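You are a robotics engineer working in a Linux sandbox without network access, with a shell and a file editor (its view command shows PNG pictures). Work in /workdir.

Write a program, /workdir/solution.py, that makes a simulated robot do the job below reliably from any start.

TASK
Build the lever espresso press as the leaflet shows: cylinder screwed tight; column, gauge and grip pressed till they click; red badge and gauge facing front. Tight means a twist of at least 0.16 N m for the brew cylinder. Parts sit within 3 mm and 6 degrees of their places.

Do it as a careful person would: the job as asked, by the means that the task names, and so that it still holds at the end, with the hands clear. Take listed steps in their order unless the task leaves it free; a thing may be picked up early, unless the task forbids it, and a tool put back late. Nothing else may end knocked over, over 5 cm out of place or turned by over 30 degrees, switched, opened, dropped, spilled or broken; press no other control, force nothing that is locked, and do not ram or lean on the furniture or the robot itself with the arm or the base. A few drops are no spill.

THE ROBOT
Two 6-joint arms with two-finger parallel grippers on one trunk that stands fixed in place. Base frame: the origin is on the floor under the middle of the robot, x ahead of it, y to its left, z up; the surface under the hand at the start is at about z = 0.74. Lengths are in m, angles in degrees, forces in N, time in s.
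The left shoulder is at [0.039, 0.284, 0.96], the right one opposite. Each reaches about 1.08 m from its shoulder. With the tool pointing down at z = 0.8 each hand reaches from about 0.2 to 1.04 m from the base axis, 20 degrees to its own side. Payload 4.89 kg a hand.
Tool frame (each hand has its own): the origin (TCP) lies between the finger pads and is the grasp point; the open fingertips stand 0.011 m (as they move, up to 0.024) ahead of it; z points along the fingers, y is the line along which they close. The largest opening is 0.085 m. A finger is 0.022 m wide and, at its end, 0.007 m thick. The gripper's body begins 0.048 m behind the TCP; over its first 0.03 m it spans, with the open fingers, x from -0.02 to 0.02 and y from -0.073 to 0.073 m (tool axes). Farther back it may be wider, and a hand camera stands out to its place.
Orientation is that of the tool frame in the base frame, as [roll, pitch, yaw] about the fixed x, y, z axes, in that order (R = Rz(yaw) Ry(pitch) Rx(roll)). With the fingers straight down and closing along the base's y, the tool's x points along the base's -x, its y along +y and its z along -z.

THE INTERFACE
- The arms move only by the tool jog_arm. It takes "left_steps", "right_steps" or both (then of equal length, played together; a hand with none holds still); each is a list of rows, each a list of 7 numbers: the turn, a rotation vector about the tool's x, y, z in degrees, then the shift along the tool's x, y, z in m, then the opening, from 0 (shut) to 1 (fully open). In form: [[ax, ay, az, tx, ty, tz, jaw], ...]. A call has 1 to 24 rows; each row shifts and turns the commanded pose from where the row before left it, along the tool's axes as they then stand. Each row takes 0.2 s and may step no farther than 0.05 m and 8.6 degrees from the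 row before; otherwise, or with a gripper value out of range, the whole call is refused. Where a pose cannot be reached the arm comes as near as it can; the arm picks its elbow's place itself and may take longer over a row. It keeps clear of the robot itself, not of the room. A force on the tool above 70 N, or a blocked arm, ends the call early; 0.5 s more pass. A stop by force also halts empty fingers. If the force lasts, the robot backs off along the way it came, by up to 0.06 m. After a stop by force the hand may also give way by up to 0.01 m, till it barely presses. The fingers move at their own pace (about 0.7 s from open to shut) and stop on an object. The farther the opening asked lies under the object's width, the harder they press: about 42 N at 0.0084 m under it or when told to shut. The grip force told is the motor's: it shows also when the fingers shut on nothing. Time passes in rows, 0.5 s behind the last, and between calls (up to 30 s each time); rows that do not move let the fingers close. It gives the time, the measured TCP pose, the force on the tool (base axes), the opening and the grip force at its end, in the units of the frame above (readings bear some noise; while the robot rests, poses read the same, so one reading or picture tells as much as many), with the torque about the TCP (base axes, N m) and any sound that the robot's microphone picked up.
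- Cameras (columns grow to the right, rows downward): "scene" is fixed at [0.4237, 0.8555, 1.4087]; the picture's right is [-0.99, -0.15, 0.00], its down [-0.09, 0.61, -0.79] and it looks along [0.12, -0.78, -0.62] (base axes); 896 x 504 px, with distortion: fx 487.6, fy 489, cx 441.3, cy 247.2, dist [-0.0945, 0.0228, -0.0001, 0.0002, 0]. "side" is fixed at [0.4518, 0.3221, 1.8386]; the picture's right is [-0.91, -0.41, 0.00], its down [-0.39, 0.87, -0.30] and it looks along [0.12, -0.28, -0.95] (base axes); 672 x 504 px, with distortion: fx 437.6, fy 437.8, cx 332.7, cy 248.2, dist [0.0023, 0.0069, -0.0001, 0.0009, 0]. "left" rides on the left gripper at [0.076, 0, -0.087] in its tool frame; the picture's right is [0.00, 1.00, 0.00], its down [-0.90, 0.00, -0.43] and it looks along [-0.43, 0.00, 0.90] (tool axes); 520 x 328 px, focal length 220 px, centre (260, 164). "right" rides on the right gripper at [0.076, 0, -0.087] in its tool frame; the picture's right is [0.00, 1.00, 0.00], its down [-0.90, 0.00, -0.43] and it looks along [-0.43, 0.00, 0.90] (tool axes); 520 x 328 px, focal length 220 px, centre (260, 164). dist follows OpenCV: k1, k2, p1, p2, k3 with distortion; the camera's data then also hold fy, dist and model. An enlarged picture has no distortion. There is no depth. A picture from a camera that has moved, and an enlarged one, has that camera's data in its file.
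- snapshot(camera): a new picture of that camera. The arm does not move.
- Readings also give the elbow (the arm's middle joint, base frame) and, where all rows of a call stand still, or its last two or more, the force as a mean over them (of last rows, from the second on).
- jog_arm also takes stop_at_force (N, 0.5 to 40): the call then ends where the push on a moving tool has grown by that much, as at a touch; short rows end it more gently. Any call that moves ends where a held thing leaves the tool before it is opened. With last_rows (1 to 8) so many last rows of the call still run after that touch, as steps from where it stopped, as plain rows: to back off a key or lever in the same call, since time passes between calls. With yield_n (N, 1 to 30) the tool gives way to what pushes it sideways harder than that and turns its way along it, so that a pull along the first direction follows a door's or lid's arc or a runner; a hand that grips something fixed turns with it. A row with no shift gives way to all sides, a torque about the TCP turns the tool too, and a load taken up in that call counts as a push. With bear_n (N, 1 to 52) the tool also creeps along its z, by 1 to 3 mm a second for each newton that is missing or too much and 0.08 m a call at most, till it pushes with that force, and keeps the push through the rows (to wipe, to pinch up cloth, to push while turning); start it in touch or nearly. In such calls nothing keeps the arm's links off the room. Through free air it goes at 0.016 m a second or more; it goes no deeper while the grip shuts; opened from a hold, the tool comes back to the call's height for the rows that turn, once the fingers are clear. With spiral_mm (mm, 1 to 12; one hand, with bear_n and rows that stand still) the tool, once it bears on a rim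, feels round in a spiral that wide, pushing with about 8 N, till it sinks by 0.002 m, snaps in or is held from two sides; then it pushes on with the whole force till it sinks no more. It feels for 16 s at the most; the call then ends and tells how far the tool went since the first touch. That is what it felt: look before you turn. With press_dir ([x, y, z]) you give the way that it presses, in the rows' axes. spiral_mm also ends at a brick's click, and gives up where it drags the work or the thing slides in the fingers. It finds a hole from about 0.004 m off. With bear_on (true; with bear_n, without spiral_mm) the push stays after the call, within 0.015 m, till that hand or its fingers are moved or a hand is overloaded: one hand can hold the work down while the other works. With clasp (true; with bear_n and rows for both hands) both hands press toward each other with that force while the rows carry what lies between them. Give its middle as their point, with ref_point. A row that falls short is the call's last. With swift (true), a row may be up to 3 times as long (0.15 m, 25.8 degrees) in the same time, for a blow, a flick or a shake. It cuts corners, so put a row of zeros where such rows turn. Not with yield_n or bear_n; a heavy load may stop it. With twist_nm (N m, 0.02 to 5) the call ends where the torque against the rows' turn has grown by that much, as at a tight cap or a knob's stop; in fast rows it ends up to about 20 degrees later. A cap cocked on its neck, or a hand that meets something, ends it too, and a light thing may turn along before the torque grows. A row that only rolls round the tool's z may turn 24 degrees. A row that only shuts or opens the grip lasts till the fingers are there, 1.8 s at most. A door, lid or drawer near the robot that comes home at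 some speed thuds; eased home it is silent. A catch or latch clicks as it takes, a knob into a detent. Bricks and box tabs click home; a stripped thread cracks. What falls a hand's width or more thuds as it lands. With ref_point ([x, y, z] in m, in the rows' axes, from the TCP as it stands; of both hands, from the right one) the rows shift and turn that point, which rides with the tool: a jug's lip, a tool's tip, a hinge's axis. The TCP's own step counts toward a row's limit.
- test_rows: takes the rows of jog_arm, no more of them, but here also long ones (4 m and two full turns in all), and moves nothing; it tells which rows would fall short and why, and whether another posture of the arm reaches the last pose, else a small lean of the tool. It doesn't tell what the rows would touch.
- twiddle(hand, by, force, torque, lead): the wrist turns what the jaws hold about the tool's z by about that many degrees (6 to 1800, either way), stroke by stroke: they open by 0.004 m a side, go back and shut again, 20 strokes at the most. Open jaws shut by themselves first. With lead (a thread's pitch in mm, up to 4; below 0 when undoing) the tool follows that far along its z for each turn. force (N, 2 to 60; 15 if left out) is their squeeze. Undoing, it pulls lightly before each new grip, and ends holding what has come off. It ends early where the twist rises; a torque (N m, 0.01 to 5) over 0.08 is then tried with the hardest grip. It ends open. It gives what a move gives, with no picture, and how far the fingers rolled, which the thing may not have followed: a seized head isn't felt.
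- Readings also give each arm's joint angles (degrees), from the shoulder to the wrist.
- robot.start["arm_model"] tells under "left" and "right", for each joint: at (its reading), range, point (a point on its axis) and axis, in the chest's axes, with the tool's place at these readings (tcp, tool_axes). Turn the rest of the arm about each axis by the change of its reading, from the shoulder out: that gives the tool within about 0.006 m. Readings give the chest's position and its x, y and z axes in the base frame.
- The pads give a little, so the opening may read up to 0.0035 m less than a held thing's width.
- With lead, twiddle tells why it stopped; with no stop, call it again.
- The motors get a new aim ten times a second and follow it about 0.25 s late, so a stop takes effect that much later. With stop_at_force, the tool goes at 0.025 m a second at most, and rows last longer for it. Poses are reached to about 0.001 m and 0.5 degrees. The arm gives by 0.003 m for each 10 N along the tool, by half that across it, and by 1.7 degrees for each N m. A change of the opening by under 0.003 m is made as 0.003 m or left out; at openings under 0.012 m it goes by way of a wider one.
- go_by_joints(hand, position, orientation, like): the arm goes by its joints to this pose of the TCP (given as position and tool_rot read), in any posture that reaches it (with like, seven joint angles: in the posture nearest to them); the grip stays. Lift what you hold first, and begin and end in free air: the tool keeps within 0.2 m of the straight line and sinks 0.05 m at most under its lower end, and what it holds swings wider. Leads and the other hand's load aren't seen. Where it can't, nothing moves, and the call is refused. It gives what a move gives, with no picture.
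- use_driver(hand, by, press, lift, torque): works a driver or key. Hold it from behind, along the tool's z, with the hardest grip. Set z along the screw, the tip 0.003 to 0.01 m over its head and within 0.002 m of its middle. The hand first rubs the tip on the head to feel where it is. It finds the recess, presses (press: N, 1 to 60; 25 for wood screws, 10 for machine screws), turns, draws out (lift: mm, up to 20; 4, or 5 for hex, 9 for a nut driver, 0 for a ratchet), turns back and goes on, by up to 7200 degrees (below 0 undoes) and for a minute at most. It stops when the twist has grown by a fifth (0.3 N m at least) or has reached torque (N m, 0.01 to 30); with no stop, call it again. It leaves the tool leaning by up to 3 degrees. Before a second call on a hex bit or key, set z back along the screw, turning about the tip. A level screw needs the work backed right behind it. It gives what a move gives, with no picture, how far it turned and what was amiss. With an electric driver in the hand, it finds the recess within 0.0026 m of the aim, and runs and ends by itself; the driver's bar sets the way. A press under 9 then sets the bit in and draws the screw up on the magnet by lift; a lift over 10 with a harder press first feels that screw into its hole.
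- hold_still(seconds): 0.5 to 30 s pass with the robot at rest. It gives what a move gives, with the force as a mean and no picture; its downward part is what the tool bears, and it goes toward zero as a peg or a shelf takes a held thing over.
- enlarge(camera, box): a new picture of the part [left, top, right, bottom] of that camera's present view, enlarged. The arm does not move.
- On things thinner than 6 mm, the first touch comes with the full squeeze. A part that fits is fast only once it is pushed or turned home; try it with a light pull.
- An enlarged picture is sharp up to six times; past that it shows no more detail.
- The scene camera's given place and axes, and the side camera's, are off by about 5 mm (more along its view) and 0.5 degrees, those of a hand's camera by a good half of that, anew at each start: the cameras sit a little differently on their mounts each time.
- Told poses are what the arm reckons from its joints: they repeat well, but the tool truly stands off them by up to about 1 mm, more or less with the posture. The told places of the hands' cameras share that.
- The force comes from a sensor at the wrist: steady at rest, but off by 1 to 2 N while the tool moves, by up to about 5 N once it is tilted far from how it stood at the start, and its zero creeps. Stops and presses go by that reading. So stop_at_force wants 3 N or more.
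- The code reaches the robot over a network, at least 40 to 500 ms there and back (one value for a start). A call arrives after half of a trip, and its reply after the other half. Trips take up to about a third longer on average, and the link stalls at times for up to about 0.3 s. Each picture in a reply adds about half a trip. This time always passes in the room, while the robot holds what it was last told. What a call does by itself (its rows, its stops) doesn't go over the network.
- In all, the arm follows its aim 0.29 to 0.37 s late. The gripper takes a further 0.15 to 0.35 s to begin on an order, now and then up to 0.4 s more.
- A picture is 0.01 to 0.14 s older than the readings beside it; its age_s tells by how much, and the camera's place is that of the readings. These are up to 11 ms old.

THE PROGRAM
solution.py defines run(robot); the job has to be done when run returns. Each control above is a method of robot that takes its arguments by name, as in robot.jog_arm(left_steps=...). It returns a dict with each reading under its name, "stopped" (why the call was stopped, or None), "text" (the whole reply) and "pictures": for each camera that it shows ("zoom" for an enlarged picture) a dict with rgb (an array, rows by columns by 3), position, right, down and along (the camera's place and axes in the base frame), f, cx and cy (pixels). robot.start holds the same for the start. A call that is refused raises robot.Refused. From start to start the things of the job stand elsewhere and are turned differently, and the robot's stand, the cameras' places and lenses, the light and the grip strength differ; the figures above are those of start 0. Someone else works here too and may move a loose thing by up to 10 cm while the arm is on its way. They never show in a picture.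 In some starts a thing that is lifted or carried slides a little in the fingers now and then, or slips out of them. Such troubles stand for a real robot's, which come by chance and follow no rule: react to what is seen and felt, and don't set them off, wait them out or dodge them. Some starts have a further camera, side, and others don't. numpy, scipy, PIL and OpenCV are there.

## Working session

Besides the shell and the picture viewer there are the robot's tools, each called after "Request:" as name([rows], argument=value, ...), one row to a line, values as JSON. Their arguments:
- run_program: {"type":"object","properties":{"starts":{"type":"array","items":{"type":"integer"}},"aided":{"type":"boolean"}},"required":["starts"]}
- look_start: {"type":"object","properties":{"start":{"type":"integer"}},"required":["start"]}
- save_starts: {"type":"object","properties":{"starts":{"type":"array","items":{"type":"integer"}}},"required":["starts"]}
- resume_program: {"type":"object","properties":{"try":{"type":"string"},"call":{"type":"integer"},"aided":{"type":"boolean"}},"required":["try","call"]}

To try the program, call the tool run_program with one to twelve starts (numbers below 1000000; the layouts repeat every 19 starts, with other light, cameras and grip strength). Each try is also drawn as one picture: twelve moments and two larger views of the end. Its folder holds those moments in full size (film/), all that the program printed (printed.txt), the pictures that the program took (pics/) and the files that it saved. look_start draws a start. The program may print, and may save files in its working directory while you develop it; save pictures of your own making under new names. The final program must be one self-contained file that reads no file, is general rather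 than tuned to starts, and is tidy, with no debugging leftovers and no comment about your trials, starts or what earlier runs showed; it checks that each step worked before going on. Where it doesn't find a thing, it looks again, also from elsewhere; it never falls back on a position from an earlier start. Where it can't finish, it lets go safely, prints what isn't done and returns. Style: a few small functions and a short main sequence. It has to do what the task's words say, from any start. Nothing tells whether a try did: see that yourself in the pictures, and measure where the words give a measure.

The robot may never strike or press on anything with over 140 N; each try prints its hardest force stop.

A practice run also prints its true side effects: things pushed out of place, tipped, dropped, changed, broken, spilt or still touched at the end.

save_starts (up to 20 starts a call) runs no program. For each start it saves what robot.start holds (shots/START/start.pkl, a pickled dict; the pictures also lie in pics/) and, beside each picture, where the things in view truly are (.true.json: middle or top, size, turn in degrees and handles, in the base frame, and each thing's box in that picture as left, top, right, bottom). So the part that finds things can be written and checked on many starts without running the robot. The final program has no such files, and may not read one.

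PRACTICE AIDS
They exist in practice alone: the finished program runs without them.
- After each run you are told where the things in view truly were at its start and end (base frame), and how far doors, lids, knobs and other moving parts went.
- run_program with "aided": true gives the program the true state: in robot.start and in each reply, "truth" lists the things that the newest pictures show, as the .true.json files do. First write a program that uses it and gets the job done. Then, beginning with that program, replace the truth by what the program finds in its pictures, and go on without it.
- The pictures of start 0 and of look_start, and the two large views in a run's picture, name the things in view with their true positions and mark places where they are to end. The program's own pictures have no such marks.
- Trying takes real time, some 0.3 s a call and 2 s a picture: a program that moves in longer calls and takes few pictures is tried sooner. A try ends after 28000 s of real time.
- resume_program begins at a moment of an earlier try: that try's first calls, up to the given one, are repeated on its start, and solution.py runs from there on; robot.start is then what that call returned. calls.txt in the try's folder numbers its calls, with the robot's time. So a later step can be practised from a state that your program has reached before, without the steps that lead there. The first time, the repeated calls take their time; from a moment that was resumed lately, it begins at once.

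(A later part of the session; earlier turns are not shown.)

```bash
cd /workdir && cat src/c_arm.py
```

```text
# ---------------------------------------------------------------- the arms

DOWN = np.diag([-1.0, 1.0, -1.0, 1.0])
CAMERA = frame((0.076, 0, -0.087), (-0.9033, 0, -0.429), (-0.429, 0, 0.9033))
JOINT_RANGE = np.array([(-90, 105), (12, 156), (-60, 265), (22, 158), (-171, 171)])
LINK_RADII = (0.065, 0.065, 0.055, 0.055, 0.05)
TRUNK = Shape(box('black', 110, 520, 0, 830, (50, 0, 0)), spacing=0.1)


def solve_arm(side, tool):
    """Wrist angles (heading, pitch, roll, spin), the corners of the arm, and whether the pose is in reach."""
    base, z = np.array([0.06, 0.42 * side, 0.96]), tool[:3, 2]
    wrist = tool[:3, 3] - 0.242 * z
    d = wrist - base
    heading = np.arctan2(d[1], d[0]) + side * np.arcsin(min(0.134 / np.hypot(d[0], d[1]), 1))
    ahead = np.array([np.cos(heading), np.sin(heading), 0])
    left = np.array([-ahead[1], ahead[0], 0])
    link = unit(np.cross(z, left))
    r, h = (d - 0.1 * link) @ ahead, (d - 0.1 * link) @ Z
    bend = np.arccos(np.clip((r * r + h * h - 0.425 ** 2 - 0.392 ** 2) / (2 * 0.425 * 0.392), -1, 1))
    lift = np.arctan2(r, h) - np.arctan2(0.392 * np.sin(bend), 0.425 + 0.392 * np.cos(bend))
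    pitch, roll = np.arctan2(-link[2], link @ ahead), np.arcsin(np.clip(z @ left, -1, 1))
    spin = np.arctan2(np.cross(link, tool[:3, 0]) @ z, -link @ tool[:3, 0])
    q = np.degrees([lift, bend, lift + bend - pitch, np.pi / 2 - roll, spin])
    elbow = base + 0.425 * (np.sin(lift) * ahead + np.cos(lift) * Z)
    inward, knee = -side * left, wrist - 0.1 * link
    corners = [base + 0.138 * inward, elbow + 0.138 * inward, elbow + 0.007 * inward, knee - 0.127 * inward, knee, wrist]
    ok = r > 0.1 and ((q > JOINT_RANGE[:, 0]) & (q < JOINT_RANGE[:, 1])).all()
    return np.array([heading, pitch, roll, spin]), np.array(corners), ok


def line(side, A, B, step=0.04, degrees=7.0):
    """Poses from A to B: straight for the tool's origin, even for the wrist's joints."""
    a, b = solve_arm(side, A)[0], solve_arm(side, B)[0]
    heading, pitch, roll, spin = np.degrees(np.abs(b - a))
    n = int(max(1, np.ceil(gap(A, B)[0] / step), np.ceil((heading + spin + np.hypot(pitch, roll)) / degrees)))
    wrists = [a + (b - a) * t for t in np.arange(1, n + 1) / n]
    return [pose((A + (B - A) * k / n)[:3, 3], Rotation.from_euler('ZYX', w[:3]).as_matrix())
            @ turn(Z, np.degrees(w[3])) @ DOWN for k, w in enumerate(wrists, 1)]


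def arm_blocks(side, tool, jaw):
    corners, hand = solve_arm(side, tool)[1], gripper(round(jaw))
    frames = [frame((a + b) / 2, (1, 2, 9), b - a) for a, b in zip(corners, corners[1:])]
    sizes = [(r, r, norm(b - a) / 2 + r, r) for a, b, r in zip(corners, corners[1:], LINK_RADII)]
    return np.concatenate([frames, tool @ hand.frames]), np.concatenate([sizes, hand.sizes])


def blocks_of(where):
    """The blocks of the things at these poses; the table brings the room's walls and the robot's trunk."""
    things = [(BULK.get(name, SHAPES[name]), T) for name, T in where.items()] + [(TRUNK, np.eye(4))]
    return np.concatenate([T @ s.frames for s, T in things]), np.concatenate([s.sizes for s, _ in things])


def join(*blocks):
    return tuple(map(np.concatenate, zip(*blocks)))


def least_distance(points, blocks):
    rough = distances(points[::12], *blocks).min(1)
    near = rough < rough.min() + 0.025
    return distances(points, blocks[0][near], blocks[1][near]).min()


def clearance(side, tool, jaw, blocks, load=()):
    """Room (m) between the blocks and an arm with its load (points in the tool's frame); -1 out of reach."""
    _, corners, ok = solve_arm(side, tool)
    if not ok:
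        return -1.0
    links = np.vstack([np.linspace(a, b, 6) for a, b in zip(corners[1:], corners[2:])])
    room = (distances(links, *blocks) - np.repeat(LINK_RADII[1:], 6)).min() - 0.015
    points = np.vstack([gripper(round(jaw)).hull, *load])
    return room if room < 0 else min(room, least_distance(apply(tool, points), blocks))


class Hand:
    """One arm with its gripper and camera. `where` holds the poses of all things and is shared by both hands."""

    def __init__(self, robot, name, where):
        self.robot, self.name, self.where, self.side = robot, name, where, 1 if name == 'left' else -1
        self.home = pose((0.38, 0.42 if name == 'left' else -0.35, 1.08)) @ DOWN
        self.jaw, self.mount, self.other, self.held, self.grasp, self.bound_for = 85, np.eye(4), None, None, None, []
        self.read(robot.start)

    def read(self, reply):
        rot = Rotation.from_euler('xyz', reply[self.name + '_tool_rot'], degrees=True).as_matrix()
        self.tool, self.width = pose(reply[self.name + '_position'], rot), reply[self.name + '_grip_width'] / MM
        self.force, self.moment = np.array(reply[self.name + '_force']), np.array(reply[self.name + '_moment'])
        if self.held:
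            self.where[self.held] = self.tool @ self.grasp

    def rows(self, path, still=0):
        steps = [inv(a) @ b for a, b in zip([self.tool, *path], path)] + [np.eye(4)] * still
        return [[*Rotation.from_matrix(s[:3, :3]).as_rotvec(degrees=True).tolist(), *s[:3, 3].tolist(), self.jaw / 85]
                for s in steps]

    def jog(self, path, still=0, **how):
        """Runs through these poses, then stands for `still` rows. Returns the last reply."""
        rows = self.rows(path, still)
        for k in range(0, len(rows), 24):
            reply = self.robot.jog_arm(**{self.name + '_steps': rows[k:k + 24]}, **how)
            self.read(reply)
            if reply['stopped']:
                break
        return reply

    def slide(self, goal, step=0.04, **how):
        return self.jog(line(self.side, self.tool, goal, step), **how)

    def set_jaw(self, width):
        self.jaw = float(np.clip(width, 0, 85))
        self.jog([], still=1)

    def obstacles(self, skip=()):
        things = {name: T for name, T in self.where.items() if name != self.held and name not in skip}
        other = self.other
        return join(blocks_of(things), *(arm_blocks(other.side, T, other.width) for T in [other.tool, *other.bound_for]))

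    def route(self, goal):
        """Corners of a free way to the goal, as low as the things on the way allow."""
        blocks, load = self.obstacles(), [apply(self.grasp, SHAPES[self.held].hull)] if self.held else []
        ends = [(T, clearance(self.side, T, self.width, blocks, load)) for T in (self.tool, goal)]

        def free(T, margin):
            wanted = min(margin, *(room - 0.002 + 0.3 * gap(T, end)[0] for end, room in ends))
            return clearance(self.side, T, self.width, blocks, load) > max(wanted, -0.5)

        def raised(T, height):
            return pose(Z * max(height - T[2, 3], 0)) @ T
        heights = min(self.tool[2, 3], goal[2, 3]) + np.array([0.04, 0.08, 0.13, 0.2, 0.27, 0.34])
        middles = [pose((x, y * self.side, z)) @ DOWN for z, x, y in product((1.05, 1.15), (0.55, 0.4), (0.15, 0.35))]
        for margin, back in ((0.02, 0), (0.02, 60), (0.007, 0), (0.007, 60)):
            A, B = self.tool @ shift(z=-back), goal @ shift(z=-back)
            ways = [[]] + [[raised(A, h), raised(B, h)] for h in heights]
            for way in ways + [[raised(A, h), T, raised(B, h)] for T in middles for h in heights[::2]]:
                way = [self.tool, A, *way, B, goal]
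                if all(free(T, margin) for leg in zip(way, way[1:]) for T in line(self.side, *leg, 0.025, 9)):
                    return way
        return None

    def go(self, goal, still=0):
        way = self.route(goal)
        if not way:
            raise Trouble(f'no free way for the {self.name} hand')
        corners = [A for A, B in zip(way, way[1:]) if not np.allclose(A, B) and not np.allclose(A, self.tool)]
        for corner in corners + [goal]:
            if self.slide(corner, still=still * (corner is goal))['stopped']:
                raise Trouble(f'the {self.name} hand was stopped on its way')

    def settle(self, goal, within=0.3 * MM):
        """Takes out what a move to the goal has left over."""
        for _ in range(4):
            if gap(self.tool, goal)[0] > within or gap(self.tool, goal)[1] > 0.3:
                self.slide(goal, still=2)
```

```bash
cd /workdir && cat src/f_plan.py src/g_act.py | head -c 29000
```

```text
# ---------------------------------------------------------------- how each part is held and where it goes

# The part that it sits on, its pose there and the way that it goes in (its own axes); then, in mm before its place:
# where it meets the rim, where it counts as slid in, and where the fingers have to let go of it.
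Seat = namedtuple('Seat', 'on pose way depth short drop', defaults=(2, 0))
SEATS = {
    'pan': Seat('foot', shift(0, -17.5, 18), -Z, 5),
    'grate': Seat('pan', shift(0, 0, 11), -Z, 5, 3.2, 2),
    'beaker': Seat('grate', shift(0, 0, 9), -Z, 0),
    'column': Seat('foot', shift(0, 57.5, 18), -Z, 32, 5),
    'arm': Seat('column', shift(0, -75, 94), -Z, 116),
    'basket': Seat('arm', shift(0, 0, -8), -Z, 22, 7, 5),
    'plate': Seat('basket', shift(0, 0, 26), -Z, 5, 3.2, 2),
    'cylinder': Seat('arm', shift(0, 0, 14.5), -Z, 12, 6),
    'sleeve': Seat('cylinder', shift(0, 0, 17), -Z, 39),
    'piston': Seat('cylinder', shift(0, 0, 16.4), -Z, 39, 4),
    'gauge': Seat('arm', shift(56, 0, 12), -Z, 8, 4),
    'lever': Seat('column', shift(0, 9.5, 198) @ turn(X, 90), -Y, 22),
    'pin': Seat('column', shift(31, 0, 198) @ turn(Y, -90), Z, 28),
    'grip': Seat('lever', shift(0, 0, 119.5), -Z, 39, 7),
}
# A point between the pads (mm), the closing axis, the width there, how far the fingertips reach past the point,
# the turns of the fingers about the closing axis away from the part's -z (degrees), and a cost.
AROUND, SLIGHT, FROM_BACK = range(-180, 180, 15), (0, -15, 15), (-90, -105, -75)
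HOLDS = {
    'foot': [((0, 57.5, 36), Y, 42.4, 13, SLIGHT, 0), ((0, 57.5, 36), X, 46.4, 13, SLIGHT, 0.5)],
    'pan': [((0, y, 11), X, 56, 4, SLIGHT, abs(y) / 40) for y in (0, -15, 15)],
    'grate': [((0, y, 7), X, 56, past, (0,), abs(y) / 40 + 3.5 - past) for y in (0, -19, 19) for past in (3.5, 2)],
    'beaker': [((0, 0, 37), X, 51.5, 11, range(0, 91, 15), 0)],
    'column': [((0, 0, z), axis, width, 10, turns, cost) for axis, width in ((X, 30), (Y, 26))
               for z, turns, cost in ((115, AROUND, 0), (172, range(-45, 46, 15), 0.2))],
    'arm': [((0, 75 + 8 * s, 26), X, 42.3, 7, (-30 * s, -45 * s, -60 * s), 0) for s in (-1, 1)]
           + [((0, 0, 12), np.array([0.755, s * 0.656, 0]), 65, 9, SLIGHT, 8) for s in (-1, 1)],
    'basket': [((0, 0, 27), X, 49.4, 3.5, (0, 15), 0)],
    'plate': [((0, 0, 7), X, 47.2, past, (0,), 3.5 - past) for past in (3.5, 2)],
    'cylinder': [((0, 0, 42), X, 51.2, 12, range(0, 91, 15), 0)],
    'sleeve': [((0, 0, 18), X, 59, 10, range(0, 91, 15), 0)],
    'piston': [((0, 0, 54), X, 14.8, 9, range(0, 91, 15), 0), ((0, 0, 30), X, 14.8, 7, range(60, 121, 15), 0)],
    'gauge': [((0, 0, 38), X, 40.2, 6, AROUND, 0), ((0, 0, 40), Y, 18, 10, range(-30, 31, 15), 0)],
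    'lever': [((0, 0, z), X, 11.6, 5, FROM_BACK, abs(z - 58) / 100) for z in (58, 108)],
    'pin': [((0, 0, 3.5), X, 17.7, past, (90,), 4 - past) for past in (4, 2.5)],
    'grip': [((0, 0, 40), X, 25.8, 8, (90, 75, 105), 0)],
}
Hold = namedtuple('Hold', 'pose width cost')
SPREAD = 10  # mm by which the fingers open wider than a part


@lru_cache(None)
def holds(name):
    """The tool's poses in a part's frame at which only the pads touch it."""
    found = []
    for point, closing, width, past, turns, cost in HOLDS[name]:
        for degrees, sign in product(turns, (1, -1)):
            z, hand = -turn(closing, degrees)[:3, 2], gripper(round(width + 4))
            G = frame((point + z * (past - fingertip(width))) * MM, sign * closing, z)
            if distances(apply(inv(G), SHAPES[name].hull), hand.frames, hand.sizes).min() > 1.2 * MM:
                found.append(Hold(G, width, cost))
    return found


def seat_of(where, name):
    return where[SEATS[name].on] @ SEATS[name].pose


def short_of(seat, name, distance):
    """A part's pose this far (mm) before its seat."""
    return seat @ shift(*-SEATS[name].way * distance)


def cheapest(options, surcharge):
    """The (cost, option) that is least once each option's surcharge is added; the option is None if none will do."""
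    best = np.inf, None
    for cost, option in sorted(options, key=lambda o: o[0]):
        if cost >= best[0]:
            break
        best = min(best, (cost + surcharge(option), option), key=lambda o: o[0])
    return best


def strain(side, tool):
    """The cost of a posture: upright, near and with the wrist unwound is best."""
    wrist, corners, ok = solve_arm(side, tool)
    lean, stretch = angle(tool[:3, 2], -Z), norm(corners[-1] - corners[0])
    return (lean / 50) ** 2 + (wrist[3] / 5) ** 2 + 5 * max(stretch - 0.65, 0) if ok and lean < 80 else np.inf


class Site:
    """A place where one hand takes a part from or puts it into; tells the best way for each hold."""

    def __init__(self, hand, name, T, seated=False):
        self.side, self.name, self.T, self.seated, self.known = hand.side, name, T, seated, {}
        things = {other: P for other, P in hand.where.items() if other != name}
        sunk = {other: shift(z=-5) @ P if other in ('table', *BOARDS) else P for other, P in things.items()}
        self.blocks, self.loose = blocks_of(things), blocks_of(sunk)
        self.options = [[(strain(hand.side, T @ S @ hold.pose) + hold.cost / 2, T @ S @ hold.pose)
                         for S in symmetries(name)] for hold in holds(name)]
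        self.floor = [min(cost for cost, _ in options) for options in self.options]

    def surcharge(self, tool, width):
        stations = [(tool @ shift(z=-back), min(width + SPREAD, 85)) for back in (0, 15, 40)]
        if self.seated:
            stations.append((short_of(self.T, self.name, SEATS[self.name].depth + 20) @ inv(self.T) @ tool, width))
        if clearance(self.side, tool, width, self.blocks) < 0.3 * MM:
            return np.inf
        room = min(clearance(self.side, T, jaw, self.loose) for T, jaw in stations) / MM
        return max(6 - room, 0) ** 2 * (0.02 if self.seated else 0.08) if room > 0.3 else np.inf

    def best(self, k):
        """The cost and the tool's pose of the best way to have the part here in hold number k."""
        if k not in self.known:
            self.known[k] = cheapest(self.options[k], lambda tool: self.surcharge(tool, holds(self.name)[k].width))
        return self.known[k]


def meeting(giver, name, a, b):
    """The cost, and the tools' poses, of passing a part from hold a of this hand to hold b of the other."""
    own = gripper(round(a.width + SPREAD))
    blocks, hull = (a.pose @ own.frames, own.sizes), gripper(round(b.width + SPREAD)).hull
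    room, grasp = max(((least_distance(apply(S @ b.pose, hull), blocks), S @ b.pose) for S in symmetries(name, 4)),
                      key=lambda option: option[0])
    if room < 2.5 * MM:
        return np.inf, None
    wrists = [apply(G, -0.24 * Z) for G in (a.pose, grasp)]
    across, middle = unit(wrists[0] - wrists[1]) * giver.side, (a.pose + grasp)[:3, 3] / 2
    up = sum(wrists) / 2 - middle
    pair, front = inv(frame(middle, across, up - across * (up @ across))), giver.where['table'][0, 3] - 0.4
    options = []
    for x, y, z, yaw, pitch in product((0, 0.1), (0.2, 0.05, -0.1), (0.85, 0.93, 1.03), (0, -30, 30), (0, -30)):
        T = pose((max(front + 0.1, 0.45) + x, y, z)) @ turn(Z, yaw) @ turn(Y, pitch) @ pair
        options.append((strain(giver.side, T @ a.pose) + strain(-giver.side, T @ grasp) + 3 * (z - 0.85), T))
    things = blocks_of({other: P for other, P in giver.where.items() if other != name})
    load = [apply(inv(a.pose), SHAPES[name].hull)]

    def hindrance(T):
        free = (clearance(giver.side, T @ a.pose, a.width, things, load) > 0.03
                and clearance(-giver.side, T @ grasp, b.width, things) > 0.03
                and all(clearance(-giver.side, T @ grasp @ shift(z=-back), b.width,
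                                  arm_blocks(giver.side, T @ a.pose, a.width)) > 2 * MM for back in (0, 45)))
        return 0 if free else np.inf
    cost, T = cheapest(options, hindrance)
    return cost / 4 + 0.02 * max(10 - room / MM, 0) ** 2, None if T is None else (T @ a.pose, T @ grasp)


# One hand's share in moving a part: its hold, and the tool's poses where it takes the part and where it leaves it.
Leg = namedtuple('Leg', 'hand hold start end')


def plan(hands, name, goal):
    """The legs of the easiest way to bring a part to the goal: by one hand, else passed from hand to hand."""
    source = {hand: Site(hand, name, hand.where[name]) for hand in hands}
    target = {hand: Site(hand, name, goal, name in SEATS) for hand in hands}
    known, count = {}, range(len(holds(name)))
    options = [(hand, a, hand, a) for hand, a in product(hands, count)]
    options += [(hand, a, hand.other, b) for hand, a, b in product(hands, count, count)]

    def floor(giver, a, taker, b):
        return source[giver].floor[a] + target[taker].floor[b] + 4 * (giver is not taker)

    def surcharge(option):
        giver, a, taker, b = option
        cost = target[taker].best(b)[0] - target[taker].floor[b]
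        if cost < np.inf:
            cost += source[giver].best(a)[0] - source[giver].floor[a]
        if cost < np.inf and giver is not taker:
            extra, known[option] = meeting(giver, name, holds(name)[a], holds(name)[b])
            cost += extra
        return cost
    option = cheapest([(floor(*option), option) for option in options], surcharge)[1]
    if not option:
        raise Trouble(f'no way to move the {name}')
    giver, a, taker, b = option
    start, end = source[giver].best(a)[1], target[taker].best(b)[1]
    if giver is taker:
        return [Leg(giver, holds(name)[a], start, end)]
    return [Leg(giver, holds(name)[a], start, known[option][0]), Leg(taker, holds(name)[b], known[option][1], end)]


# ---------------------------------------------------------------- looking round

def survey(hands):
    """Pictures of the whole table from above."""
    views = []
    for hand in hands[::-1]:
        hand.go(hand.home)
    for hand, lanes in zip(hands, ((0.42, 0.15), (-0.35, -0.1))):
        stops = [(x, y, ahead) for y, order in zip(lanes, (1, -1))
                 for x, ahead in ((0.3, 0.1), (0.5, 0.1), (0.7, 0.1), (0.7, 0.3))[::order]]
        for x, y, ahead in stops:
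            eye = np.array([x, y, 1.18])
            hand.slide(aim(eye, eye + (ahead, 0, -0.44)), still=2)
            views.append(View(hand.robot.enlarge(camera=hand.name, box=[87, 20, 433, 238])['pictures']['zoom'], hand))
        hand.go(hand.home)
        pixels = np.vstack([view.rgb.reshape(-1, 3)[::50] for view in views if view.hand is hand])
        hand.table_colour = np.median(np.log(pixels + 4.0), 0)
    return views


def calibrate(hands, views):
    """Learns how the cameras truly sit on the hands, by looking at the foot with the wrists turned in three ways."""
    where, close = hands[0].where, []
    for hand in hands:
        for up, distance, count in ((Y, 0.22, 1), (X, 0.36, 2), (-Y, 0.22, 1)):
            close += look(hand, middle_of(where, 'foot'), 0.11, count, distance, ups=(up,))
        hand.go(hand.home)
    fit(views + close, where, [[name] for name in ('foot', *BOARDS)], (16, 10, 6, 3, 2, 1), FLAT, (0.6, 4), True)


def middle_of(where, name):
    return apply(where[name], SHAPES[name].middle)


def foot_spot(where):
    """A free place between the boards where the foot's front faces the robot."""
    front, y = where['table'][0, 3] - 0.4, np.mean([where[board][1, 3] for board in BOARDS])
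    x = np.clip(0.55, front + 0.12, front + 0.25)
    blocks = blocks_of({name: T for name, T in where.items() if name not in ('foot', 'table')})
    options = [(np.hypot(dx, 2 * dy), pose((x + dx, y + dy, TABLE)) @ turn(Z, -90))
               for dx, dy in product(np.arange(front + 0.11 - x, 0.3, 0.015), np.arange(-0.06, 0.061, 0.015))]

    def crowding(T):
        room = least_distance(apply(T, SHAPES['foot'].hull), blocks)
        return 5 * max(0.04 - room, 0) if room > 5 * MM else np.inf
    return cheapest(options, crowding)[1]


# ---------------------------------------------------------------- handling

def refit(views, where, name, reaches=(5, 3, 1.5, 0.8)):
    return fit(views, where, [[name]], reaches, FLAT if name == 'foot' else LOOSE)[0][0]


def close_in(hand, name, hold, tool, helpers=()):
    """Comes up to a part, looks at it once more and takes hold of it."""
    where = hand.where
    hand.set_jaw(hold.width + SPREAD)
    hand.go(tool @ shift(z=-40), still=2)
    before, views = where[name], [shoot(h, tool[:3, 3], 0.045) for h in (hand, *helpers)]
    share = fit(views, where, [[name]], (4, 2, 1), (1, 1, 1, 1.5, 1.5, 1.5))[0][0]
    LOG(f'pre-grasp {share:.2f}', views, [name], before)
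    if share < 0.4:
        where[name] = before
        raise Trouble(f'the {name} is not where it was')
    tool = where[name] @ inv(before) @ tool
    hand.slide(tool @ shift(z=-12), step=0.015, still=1)
    if hand.slide(tool, step=0.006, stop_at_force=6, still=1)['stopped']:
        LOG(f'touched {gap(hand.tool, tool)}')
    hand.settle(tool, 0.6 * MM)
    hand.set_jaw(0)
    LOG(f'width {hand.width:.1f} of {hold.width} force {hand.force}')
    if not -4.5 < hand.width - hold.width < 2:
        raise Trouble(f'the fingers missed the {name}')
    hand.held, hand.grasp = name, inv(tool) @ where[name]


def let_go(hand):
    hand.held = None
    hand.set_jaw(hand.width + SPREAD + 2)
    hand.slide(hand.tool @ shift(z=-40), step=0.015)


def fetch(legs, name):
    """Picks a part up, and passes it on where the plan says so. Returns the hand that has it."""
    hand, hold, start, end = legs[0]
    hand.other.go(hand.other.home)
    close_in(hand, name, hold, start)
    hand.slide(shift(z=30) @ hand.tool, step=0.01)
    for leg in legs[1:]:
        hand.go(end)
        close_in(leg.hand, name, leg.hold, leg.start, [hand])
        let_go(hand)
        hand.go(hand.home)
        hand = leg.hand
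    return hand


def nearest_seat(where, name):
    """The seat of a part, turned about its own axis as the part is, as far as that makes no difference."""
    seat, T = seat_of(where, name), where[name]
    if name in ROUND:
        return frame(seat[:3, 3], T[:3, 1], seat[:3, 2])
    return min((seat @ S for S in symmetries(name)), key=lambda P: gap(P, T)[1])


def built_before(name):
    names = ['foot', *SEATS]
    return names[:names.index(name)]


def mouth(where, name):
    """The point where a part meets its seat."""
    seat = SEATS[name]
    lead = {'arm': (0, 60, 0), 'lever': (0, -9, 25), 'pin': (0, 0, 44)}.get(name, (0, 0, 0))
    return apply(short_of(seat_of(where, name), name, seat.depth), np.array(lead) * MM)


def fit_both(views, where, name, reaches):
    """Fits a part and what has been built before it, which can only slide on the table."""
    doubts = [(3, 3, 3, 3, 3, 3), (0.01, 0.01, 0.3, 0.5, 0.5, 0.02)]
    return fit(views, where, [[name], built_before(name)], reaches, doubts, (0.15, 0.5))[0]


def line_up(hand, name, end):
    """Brings the held part just before its seat, by what both cameras show of the two."""
    where, seat, watcher = hand.where, SEATS[name], hand.other
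    final = end @ hand.grasp
    hand.go(short_of(final, name, seat.depth + 20 - seat.drop) @ inv(hand.grasp), still=2)
    hand.bound_for = [end, end @ shift(z=-40)]
    look(watcher, mouth(where, name), 0.05, 1, 0.24, (70, 58))
    hand.bound_for = []
    for reaches in ((6, 3, 1.5, 0.8), (2, 1, 0.6)):
        views = [shoot(hand, mouth(where, name), 0.06), shoot(watcher, mouth(where, name), 0.045)]
        before = where[name]
        share = fit_both(views, where, name, reaches)
        hand.grasp = inv(hand.tool) @ where[name]
        LOG(f'line up {share}', views, [name, *built_before(name)], before)
        goal = short_of(nearest_seat(where, name), name, seat.depth + 4) @ inv(hand.grasp)
        hand.slide(goal, step=0.01, still=2)
        hand.settle(goal)


def left_to_go(hand, name):
    """How far (mm) the held part still is from its seat."""
    return apply(inv(hand.where[name]), nearest_seat(hand.where, name)[:3, 3]) @ SEATS[name].way / MM


def insert(hand, name):
    """Slides the held part in, slowly at both ends; where it catches on the rim, feels for the hole."""
    seat = SEATS[name]
    way, end = seat_of(hand.where, name)[:3, :3] @ seat.way, seat.drop or -2
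    for stop, step in ((max(seat.depth - 5, end), 1), (seat.short + 4, 4), (end, 1)):
        distance = left_to_go(hand, name) - stop
        if distance > 1:
            reply = hand.slide(pose(way * distance * MM) @ hand.tool, step * MM, stop_at_force=3 + step / 2, still=1)
            LOG(f'advance left {left_to_go(hand, name):.1f} {hand.force}', text=reply)
            if reply['stopped'] and left_to_go(hand, name) > seat.short:
                reply = hand.jog([], still=4, bear_n=5, spiral_mm=3, press_dir=(way @ hand.tool[:3, :3]).tolist())
                LOG(f'spiral left {left_to_go(hand, name):.1f} {hand.force}', text=reply)
            elif reply['stopped']:
                return
            if reply['stopped'] and left_to_go(hand, name) > max(stop + 3, seat.short):
                break
    if left_to_go(hand, name) > seat.short:
        raise Trouble(f'the {name} did not go in')


def check(hand, name):
    where = hand.where
    where[name] = nearest_seat(where, name)
    before, centre = where[name], middle_of(where, name)
    hand.jog([], still=1)
    views = [shoot(h, centre, SHAPES[name].radius + 0.02) for h in (hand, hand.other)]
    share = fit_both(views, where, name, (5, 3, 1.5, 0.8))
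    LOG(f'check {share}', views, [name, *built_before(name)], nearest_seat(where, name))
    distance, degrees = offset(name, where[name], seat_of(where, name))
    if share[0] < 0.4 or distance > 2.5 * MM or degrees > 4:
        raise Trouble(f'the {name} does not sit right')
    if name == 'column':
        where[name] = seat_of(where, name)


def inspect(hands, name, wide=False):
    """Looks for a part close to where it is thought to be, or wide round there. Tells whether it showed."""
    where = hands[0].where
    before, centre = where[name], middle_of(where, name)
    hand = min(hands, key=lambda h: abs(centre[1] - 0.3 * h.side))
    hand.other.go(hand.other.home)
    if wide:
        views = look(hand, centre, 0.17, 3, 0.38, (20, 30))
        find_parts(views, where, [name])
        return LOG('wide', views, [name], before)
    views = look(hand, centre, SHAPES[name].radius + 0.012, 3 if name in ('pin', 'grip') else 2)
    share, colours = find_near(views, where, name)
    LOG(f'inspect {share:.2f} {colours:.2f}', views, [name], before)
    if share < 0.5:
        where[name] = before
    return share >= 0.5


def locate(hands, name):
    if not inspect(hands, name):
        inspect(hands, name, wide=True)
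        if not inspect(hands, name):
            raise Trouble(f'the {name} was not found')


def move_foot(hands):
    where, goal = hands[0].where, foot_spot(hands[0].where)
    legs = plan(hands, 'foot', goal)
    hand = fetch(legs, 'foot')
    hand.go(shift(z=15) @ legs[-1].end)
    hand.slide(shift(z=-3) @ legs[-1].end, step=0.005, stop_at_force=12)
    let_go(hand)
    where['foot'] = goal
    views = look(hand, middle_of(where, 'foot'), 0.11)
    LOG(f'foot {refit(views, where, "foot"):.2f}', views, ['foot'], goal)


def bring(hands, name):
    where = hands[0].where
    locate(hands, name)
    legs = plan(hands, name, short_of(seat_of(where, name), name, SEATS[name].drop))
    LOG('plan ' + ' '.join(f'{l.hand.name}({angle(l.start[:3,2],-Z):.0f},{angle(l.end[:3,2],-Z):.0f})' for l in legs))
    hand = fetch(legs, name)
    line_up(hand, name, legs[-1].end)
    return hand


def clicked(reply):
    return any(sound in reply['text'].partition('heard:')[2] for sound in ('snap', 'click'))


def bear_down(hand, way):
    """Presses along `way` (base frame), harder and harder, till it clicks."""
    for force in (15, 28, 40, 50):
        reply = hand.jog([], still=4, bear_n=force, press_dir=(way @ hand.tool[:3, :3]).tolist())
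        LOG(f'bear {force} z {hand.tool[2, 3] / MM:.1f} force {hand.force}', text=reply)
        if clicked(reply):
            return True
    return False


def tool_for(hand, poses):
    """The easiest of these poses that a hand with shut fingers can take."""
    blocks = hand.obstacles()
    return cheapest([(strain(hand.side, T), T) for T in poses],
                    lambda T: 0 if clearance(hand.side, T, 0, blocks) > 1.5 * MM else np.inf)[1]


def press_column(hand):
    top = hand.where['column'] @ shift(z=210 + 4 + fingertip(0))
    tool = tool_for(hand, [top @ turn(Z, a) @ DOWN for a in (0, 180)])
    hand.go(shift(z=15) @ tool)
    hand.set_jaw(0)
    hand.slide(tool, still=1)
    hand.settle(tool, 0.7 * MM)
    hand.slide(shift(z=-8) @ tool, step=0.004, stop_at_force=4)
    bear_down(hand, -Z)
    hand.slide(shift(z=35) @ hand.tool, step=0.015)


def stroke(hand, degrees, step, torque):
    """Takes the cylinder anew and turns it clockwise. Tells whether the twist rose to that torque."""
    start = nearest_seat(hand.where, 'cylinder') @ shift(z=31 + fingertip(51))
    across = hand.where['arm'][:3, 0]
    start = frame(start[:3, 3], across * np.sign(hand.tool[:3, 1] @ across), -start[:3, 2]) @ turn(Z, -degrees / 2)
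    hand.held = None
    hand.set_jaw(62)
    hand.slide(start, still=1)
    hand.settle(start, 0.6 * MM)
    hand.set_jaw(0)
    m0 = hand.moment
    reply = hand.jog([hand.tool @ turn(Z, a) for a in np.arange(step, degrees + 0.1, step)], bear_n=4, twist_nm=torque)
    LOG(f'stroke {gap(start, hand.tool)[1]:.0f} z {hand.tool[2, 3] / MM:.1f} force {hand.force} moment {m0} {hand.moment}', text=reply)
    return 'torque' in (reply['stopped'] or '')


def screw(hand):
    if not (any(stroke(hand, 90, 5, 0.1) for _ in range(14)) and any(stroke(hand, 36, 1.5, 0.25) for _ in range(4))):
        raise Trouble('the cylinder did not come tight')


def squeeze_grip(hand):
    """Presses the grip on while the other hand backs the column with its shut fingers."""
    where, other = hand.where, hand.other
    back = where['column'] @ shift(0, 12.8 + 11 + 4, 190 + fingertip(0))
    tool = tool_for(other, [back @ turn(Z, a) @ DOWN for a in (90, -90)])
    way = -where['lever'][:3, 2]
    other.set_jaw(0)
    other.go(pose(way * 15 * MM) @ tool)
    other.slide(tool, still=1)
    other.slide(pose(-way * 6 * MM) @ tool, step=MM, stop_at_force=2)
    zero = hand.force
    for _ in range(24):
        reply = hand.robot.jog_arm(**{h.name + '_steps': h.rows([pose(way * s * MM) @ h.tool], 1)
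                                      for h, s in ((hand, 1), (other, -1))})
        hand.read(reply), other.read(reply)
        LOG(f'squeeze left {left_to_go(hand, "grip"):.1f} {hand.force} {other.force}', text=reply)
        if clicked(reply) or (zero - hand.force) @ way > 52:
            break
    reply = hand.robot.jog_arm(**{h.name + '_steps': h.rows([pose(h.force @ way * way * 0.15 * MM) @ h.tool], 1)
                                  for h in (hand, other)})
    hand.read(reply), other.read(reply)
    LOG(f'relax {hand.force} {other.force}', text=reply)
    other.slide(pose(way * 20 * MM) @ other.tool, step=0.005)
```

Request:
resume_program(try="015_start1", call=411, aided=true)

```text
start 1: the program ran to its end; ended at 988 s after 176 calls; force stops 0; side effects: none; picture: runs/018_start1/film.png
truly, at the start (base frame, m): press foot middle [0.774, 0.033, 0.765], turned 42.0 degrees; drip pan middle [0.616, 0.45, 0.757], turned 6.0 degrees; drip grate middle [0.597, 0.318, 0.753], turned -90.0 degrees; enamel beaker middle [0.56, 0.217, 0.774], turned 75.0 degrees; brew arm middle [0.735, 0.244, 0.766], turned -61.0 degrees; press basket middle [0.607, -0.157, 0.764], turned 61.0 degrees; shower plate middle [0.614, -0.247, 0.753], turned -89.0 degrees; heat sleeve middle [0.703, -0.163, 0.764], turned -89.0 degrees; piston middle [0.69, -0.243, 0.782], turned 96.0 degrees; lever middle [0.772, -0.234, 0.759], turned 1.0 degrees; hinge pin middle [0.826, -0.308, 0.758], turned -179.0 degrees; column middle [0.835, 0.394, 0.763], turned -31.0 degrees; brew cylinder middle [0.638, -0.344, 0.777], turned -53.0 degrees; pressure gauge middle [0.796, -0.361, 0.758], turned 8.0 degrees; lever grip middle [0.824, -0.186, 0.762], turned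 1.0 degrees; lever board middle [0.714, -0.251, 0.749], turned -89.0 degrees
truly, at the end (base frame, m): press foot middle [0.604, 0.033, 0.765], turned -90.0 degrees; drip pan middle [0.586, 0.034, 0.766], turned -90.0 degrees; drip grate middle [0.586, 0.033, 0.773], turned -89.0 degrees; enamel beaker middle [0.586, 0.034, 0.803], turned 58.0 degrees; brew arm middle [0.618, 0.017, 0.869], turned -90.0 degrees; press basket middle [0.587, 0.033, 0.859], turned 74.0 degrees; shower plate middle [0.587, 0.033, 0.874], turned -49.0 degrees; heat sleeve middle [0.587, 0.033, 0.897], turned -69.0 degrees; piston middle [0.586, 0.033, 0.911], turned 126.0 degrees; lever middle [0.772, -0.234, 0.759], turned 1.0 degrees; hinge pin middle [0.826, -0.308, 0.758], turned -179.0 degrees; column middle [0.662, 0.034, 0.863], turned -90.0 degrees; brew cylinder middle [0.586, 0.033, 0.893], turned 178.0 degrees; pressure gauge middle [0.796, -0.361, 0.758], turned 8.0 degrees; lever grip middle [0.824, -0.186, 0.762], turned 1.0 degrees; frame board middle [0.682, 0.318, 0.757], turned -90.0 degrees
ylinder: stroke 90 z 917.0 force [-0.5 -0.2  4.8] moment [-0.02  0.01 -0.02] [-0.02  0.09  0.04] 
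[479] cylinder: stroke 90 z 918.1 force [0.2 0.4 3. ] moment [-0.03  0.04 -0.02] [-0.07  0.09  0.01] 
[487] cylinder: stroke 68 z 917.7 force [0.3 0.5 0.8] moment [-0.04  0.06 -0.02] [ 0.    0.04 -0.12] stopped in row 15 (right hand): the torque grew by the amount asked
[494] cylinder: stroke 13 z 918.0 force [0.2 0.7 0.9] moment [ 0.    0.01 -0.02] [-0.04  0.01 -0.11] stopped in row 10 (right hand): the torque grew by the amount asked
[499] cylinder: check [0.8  0.72] moved [-0.02  0.02 -0.04] [ 0.08 -0.04 -0.  ] vs truth [0.3 0.1 0.7] tilt 1
[506] sleeve: inspect 0.81 0.60 moved [0.64 0.22 1.35] [ 0.21 -1.49 -2.95] vs truth [ 0.   0.2 -0. ] tilt 0
[506] sleeve: plan right(15,16)
[510] sleeve: pre-grasp 0.76 moved [ 0.26 -0.28  0.07] [-0.08 -0.12  0.01] vs truth [0.4 0.2 0.1] tilt 0
[513] sleeve: width 58.0 of 59 force [-0.7 -0.2  0.6]
[521] sleeve: line up [0.66 0.76] moved [-0.62  0.31 -0.58] [-0.3   0.17 -0.26] vs truth [-0.  -0.1  0.6] tilt 1
[528] sleeve: line up [0.68 0.73] moved [0.1  0.06 0.96] [ 0.03 -0.02 -0.24] vs truth [-0.1  0.6 -0. ] tilt 0
[534] sleeve: advance left 33.3 [0.1 0.2 0.4] 
[535] sleeve: advance left 6.1 [-0.1  0.1  0.5] 
[536] sleeve: advance left 0.3 [0.1 0.2 1.3] stopped in row 10 (right hand): force
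[541] sleeve: check [0.66 0.72] moved [ 0.04 -0.64  0.03] [-0.21  0.07 -0.  ] vs truth [-0.4 -0.2  0.7] tilt 1
[548] piston: inspect 0.78 0.72 moved [ 5.79 -0.75  2.58] [ 2.86 11.87  3.88] vs truth [-0.1 -0.4  0.6] tilt 0
[548] piston: plan right(0,1)
[552] piston: pre-grasp 0.71 moved [-0.15 -0.08  0.19] [-0.16 -0.04  0.01] vs truth [-0.1 -0.5  0.8] tilt 0
[559] piston: width 14.9 of 14.8 force [0.5 0.1 0.9]
[567] piston: line up [0.72 0.74] moved [-0.22 -0.77  1.11] [ 0.43 -0.27  0.06] vs truth [-0.1 -0.8  1.1] tilt 0
[574] piston: line up [0.74 0.75] moved [-0.31  0.57 -0.34] [0.08 0.13 0.02] vs truth [ 0.1 -0.4  1.5] tilt 1
[580] piston: advance left 34.6 [0.  0.4 0.4] 
[581] piston: advance left 7.8 [ 0.4 -0.1  0.4] 
[582] piston: advance left -2.2 [0.4 0.2 0.6] 
[587] piston: check [0.67 0.74] moved [ 0.26  0.01 -3.24] [-0.36 -0.03  0.  ] vs truth [-0.1  0.2  0.3] tilt 1
Traceback (most recent call last):
  File "solution.py", line 1359, in run
    check(hand,name)
    ~~~~~^^^^^^^^^^^
  File "solution.py", line 1116, in check
    raise Trouble(f'the {name} does not sit right')
<run_path>.Trouble: the piston does not sit right
```

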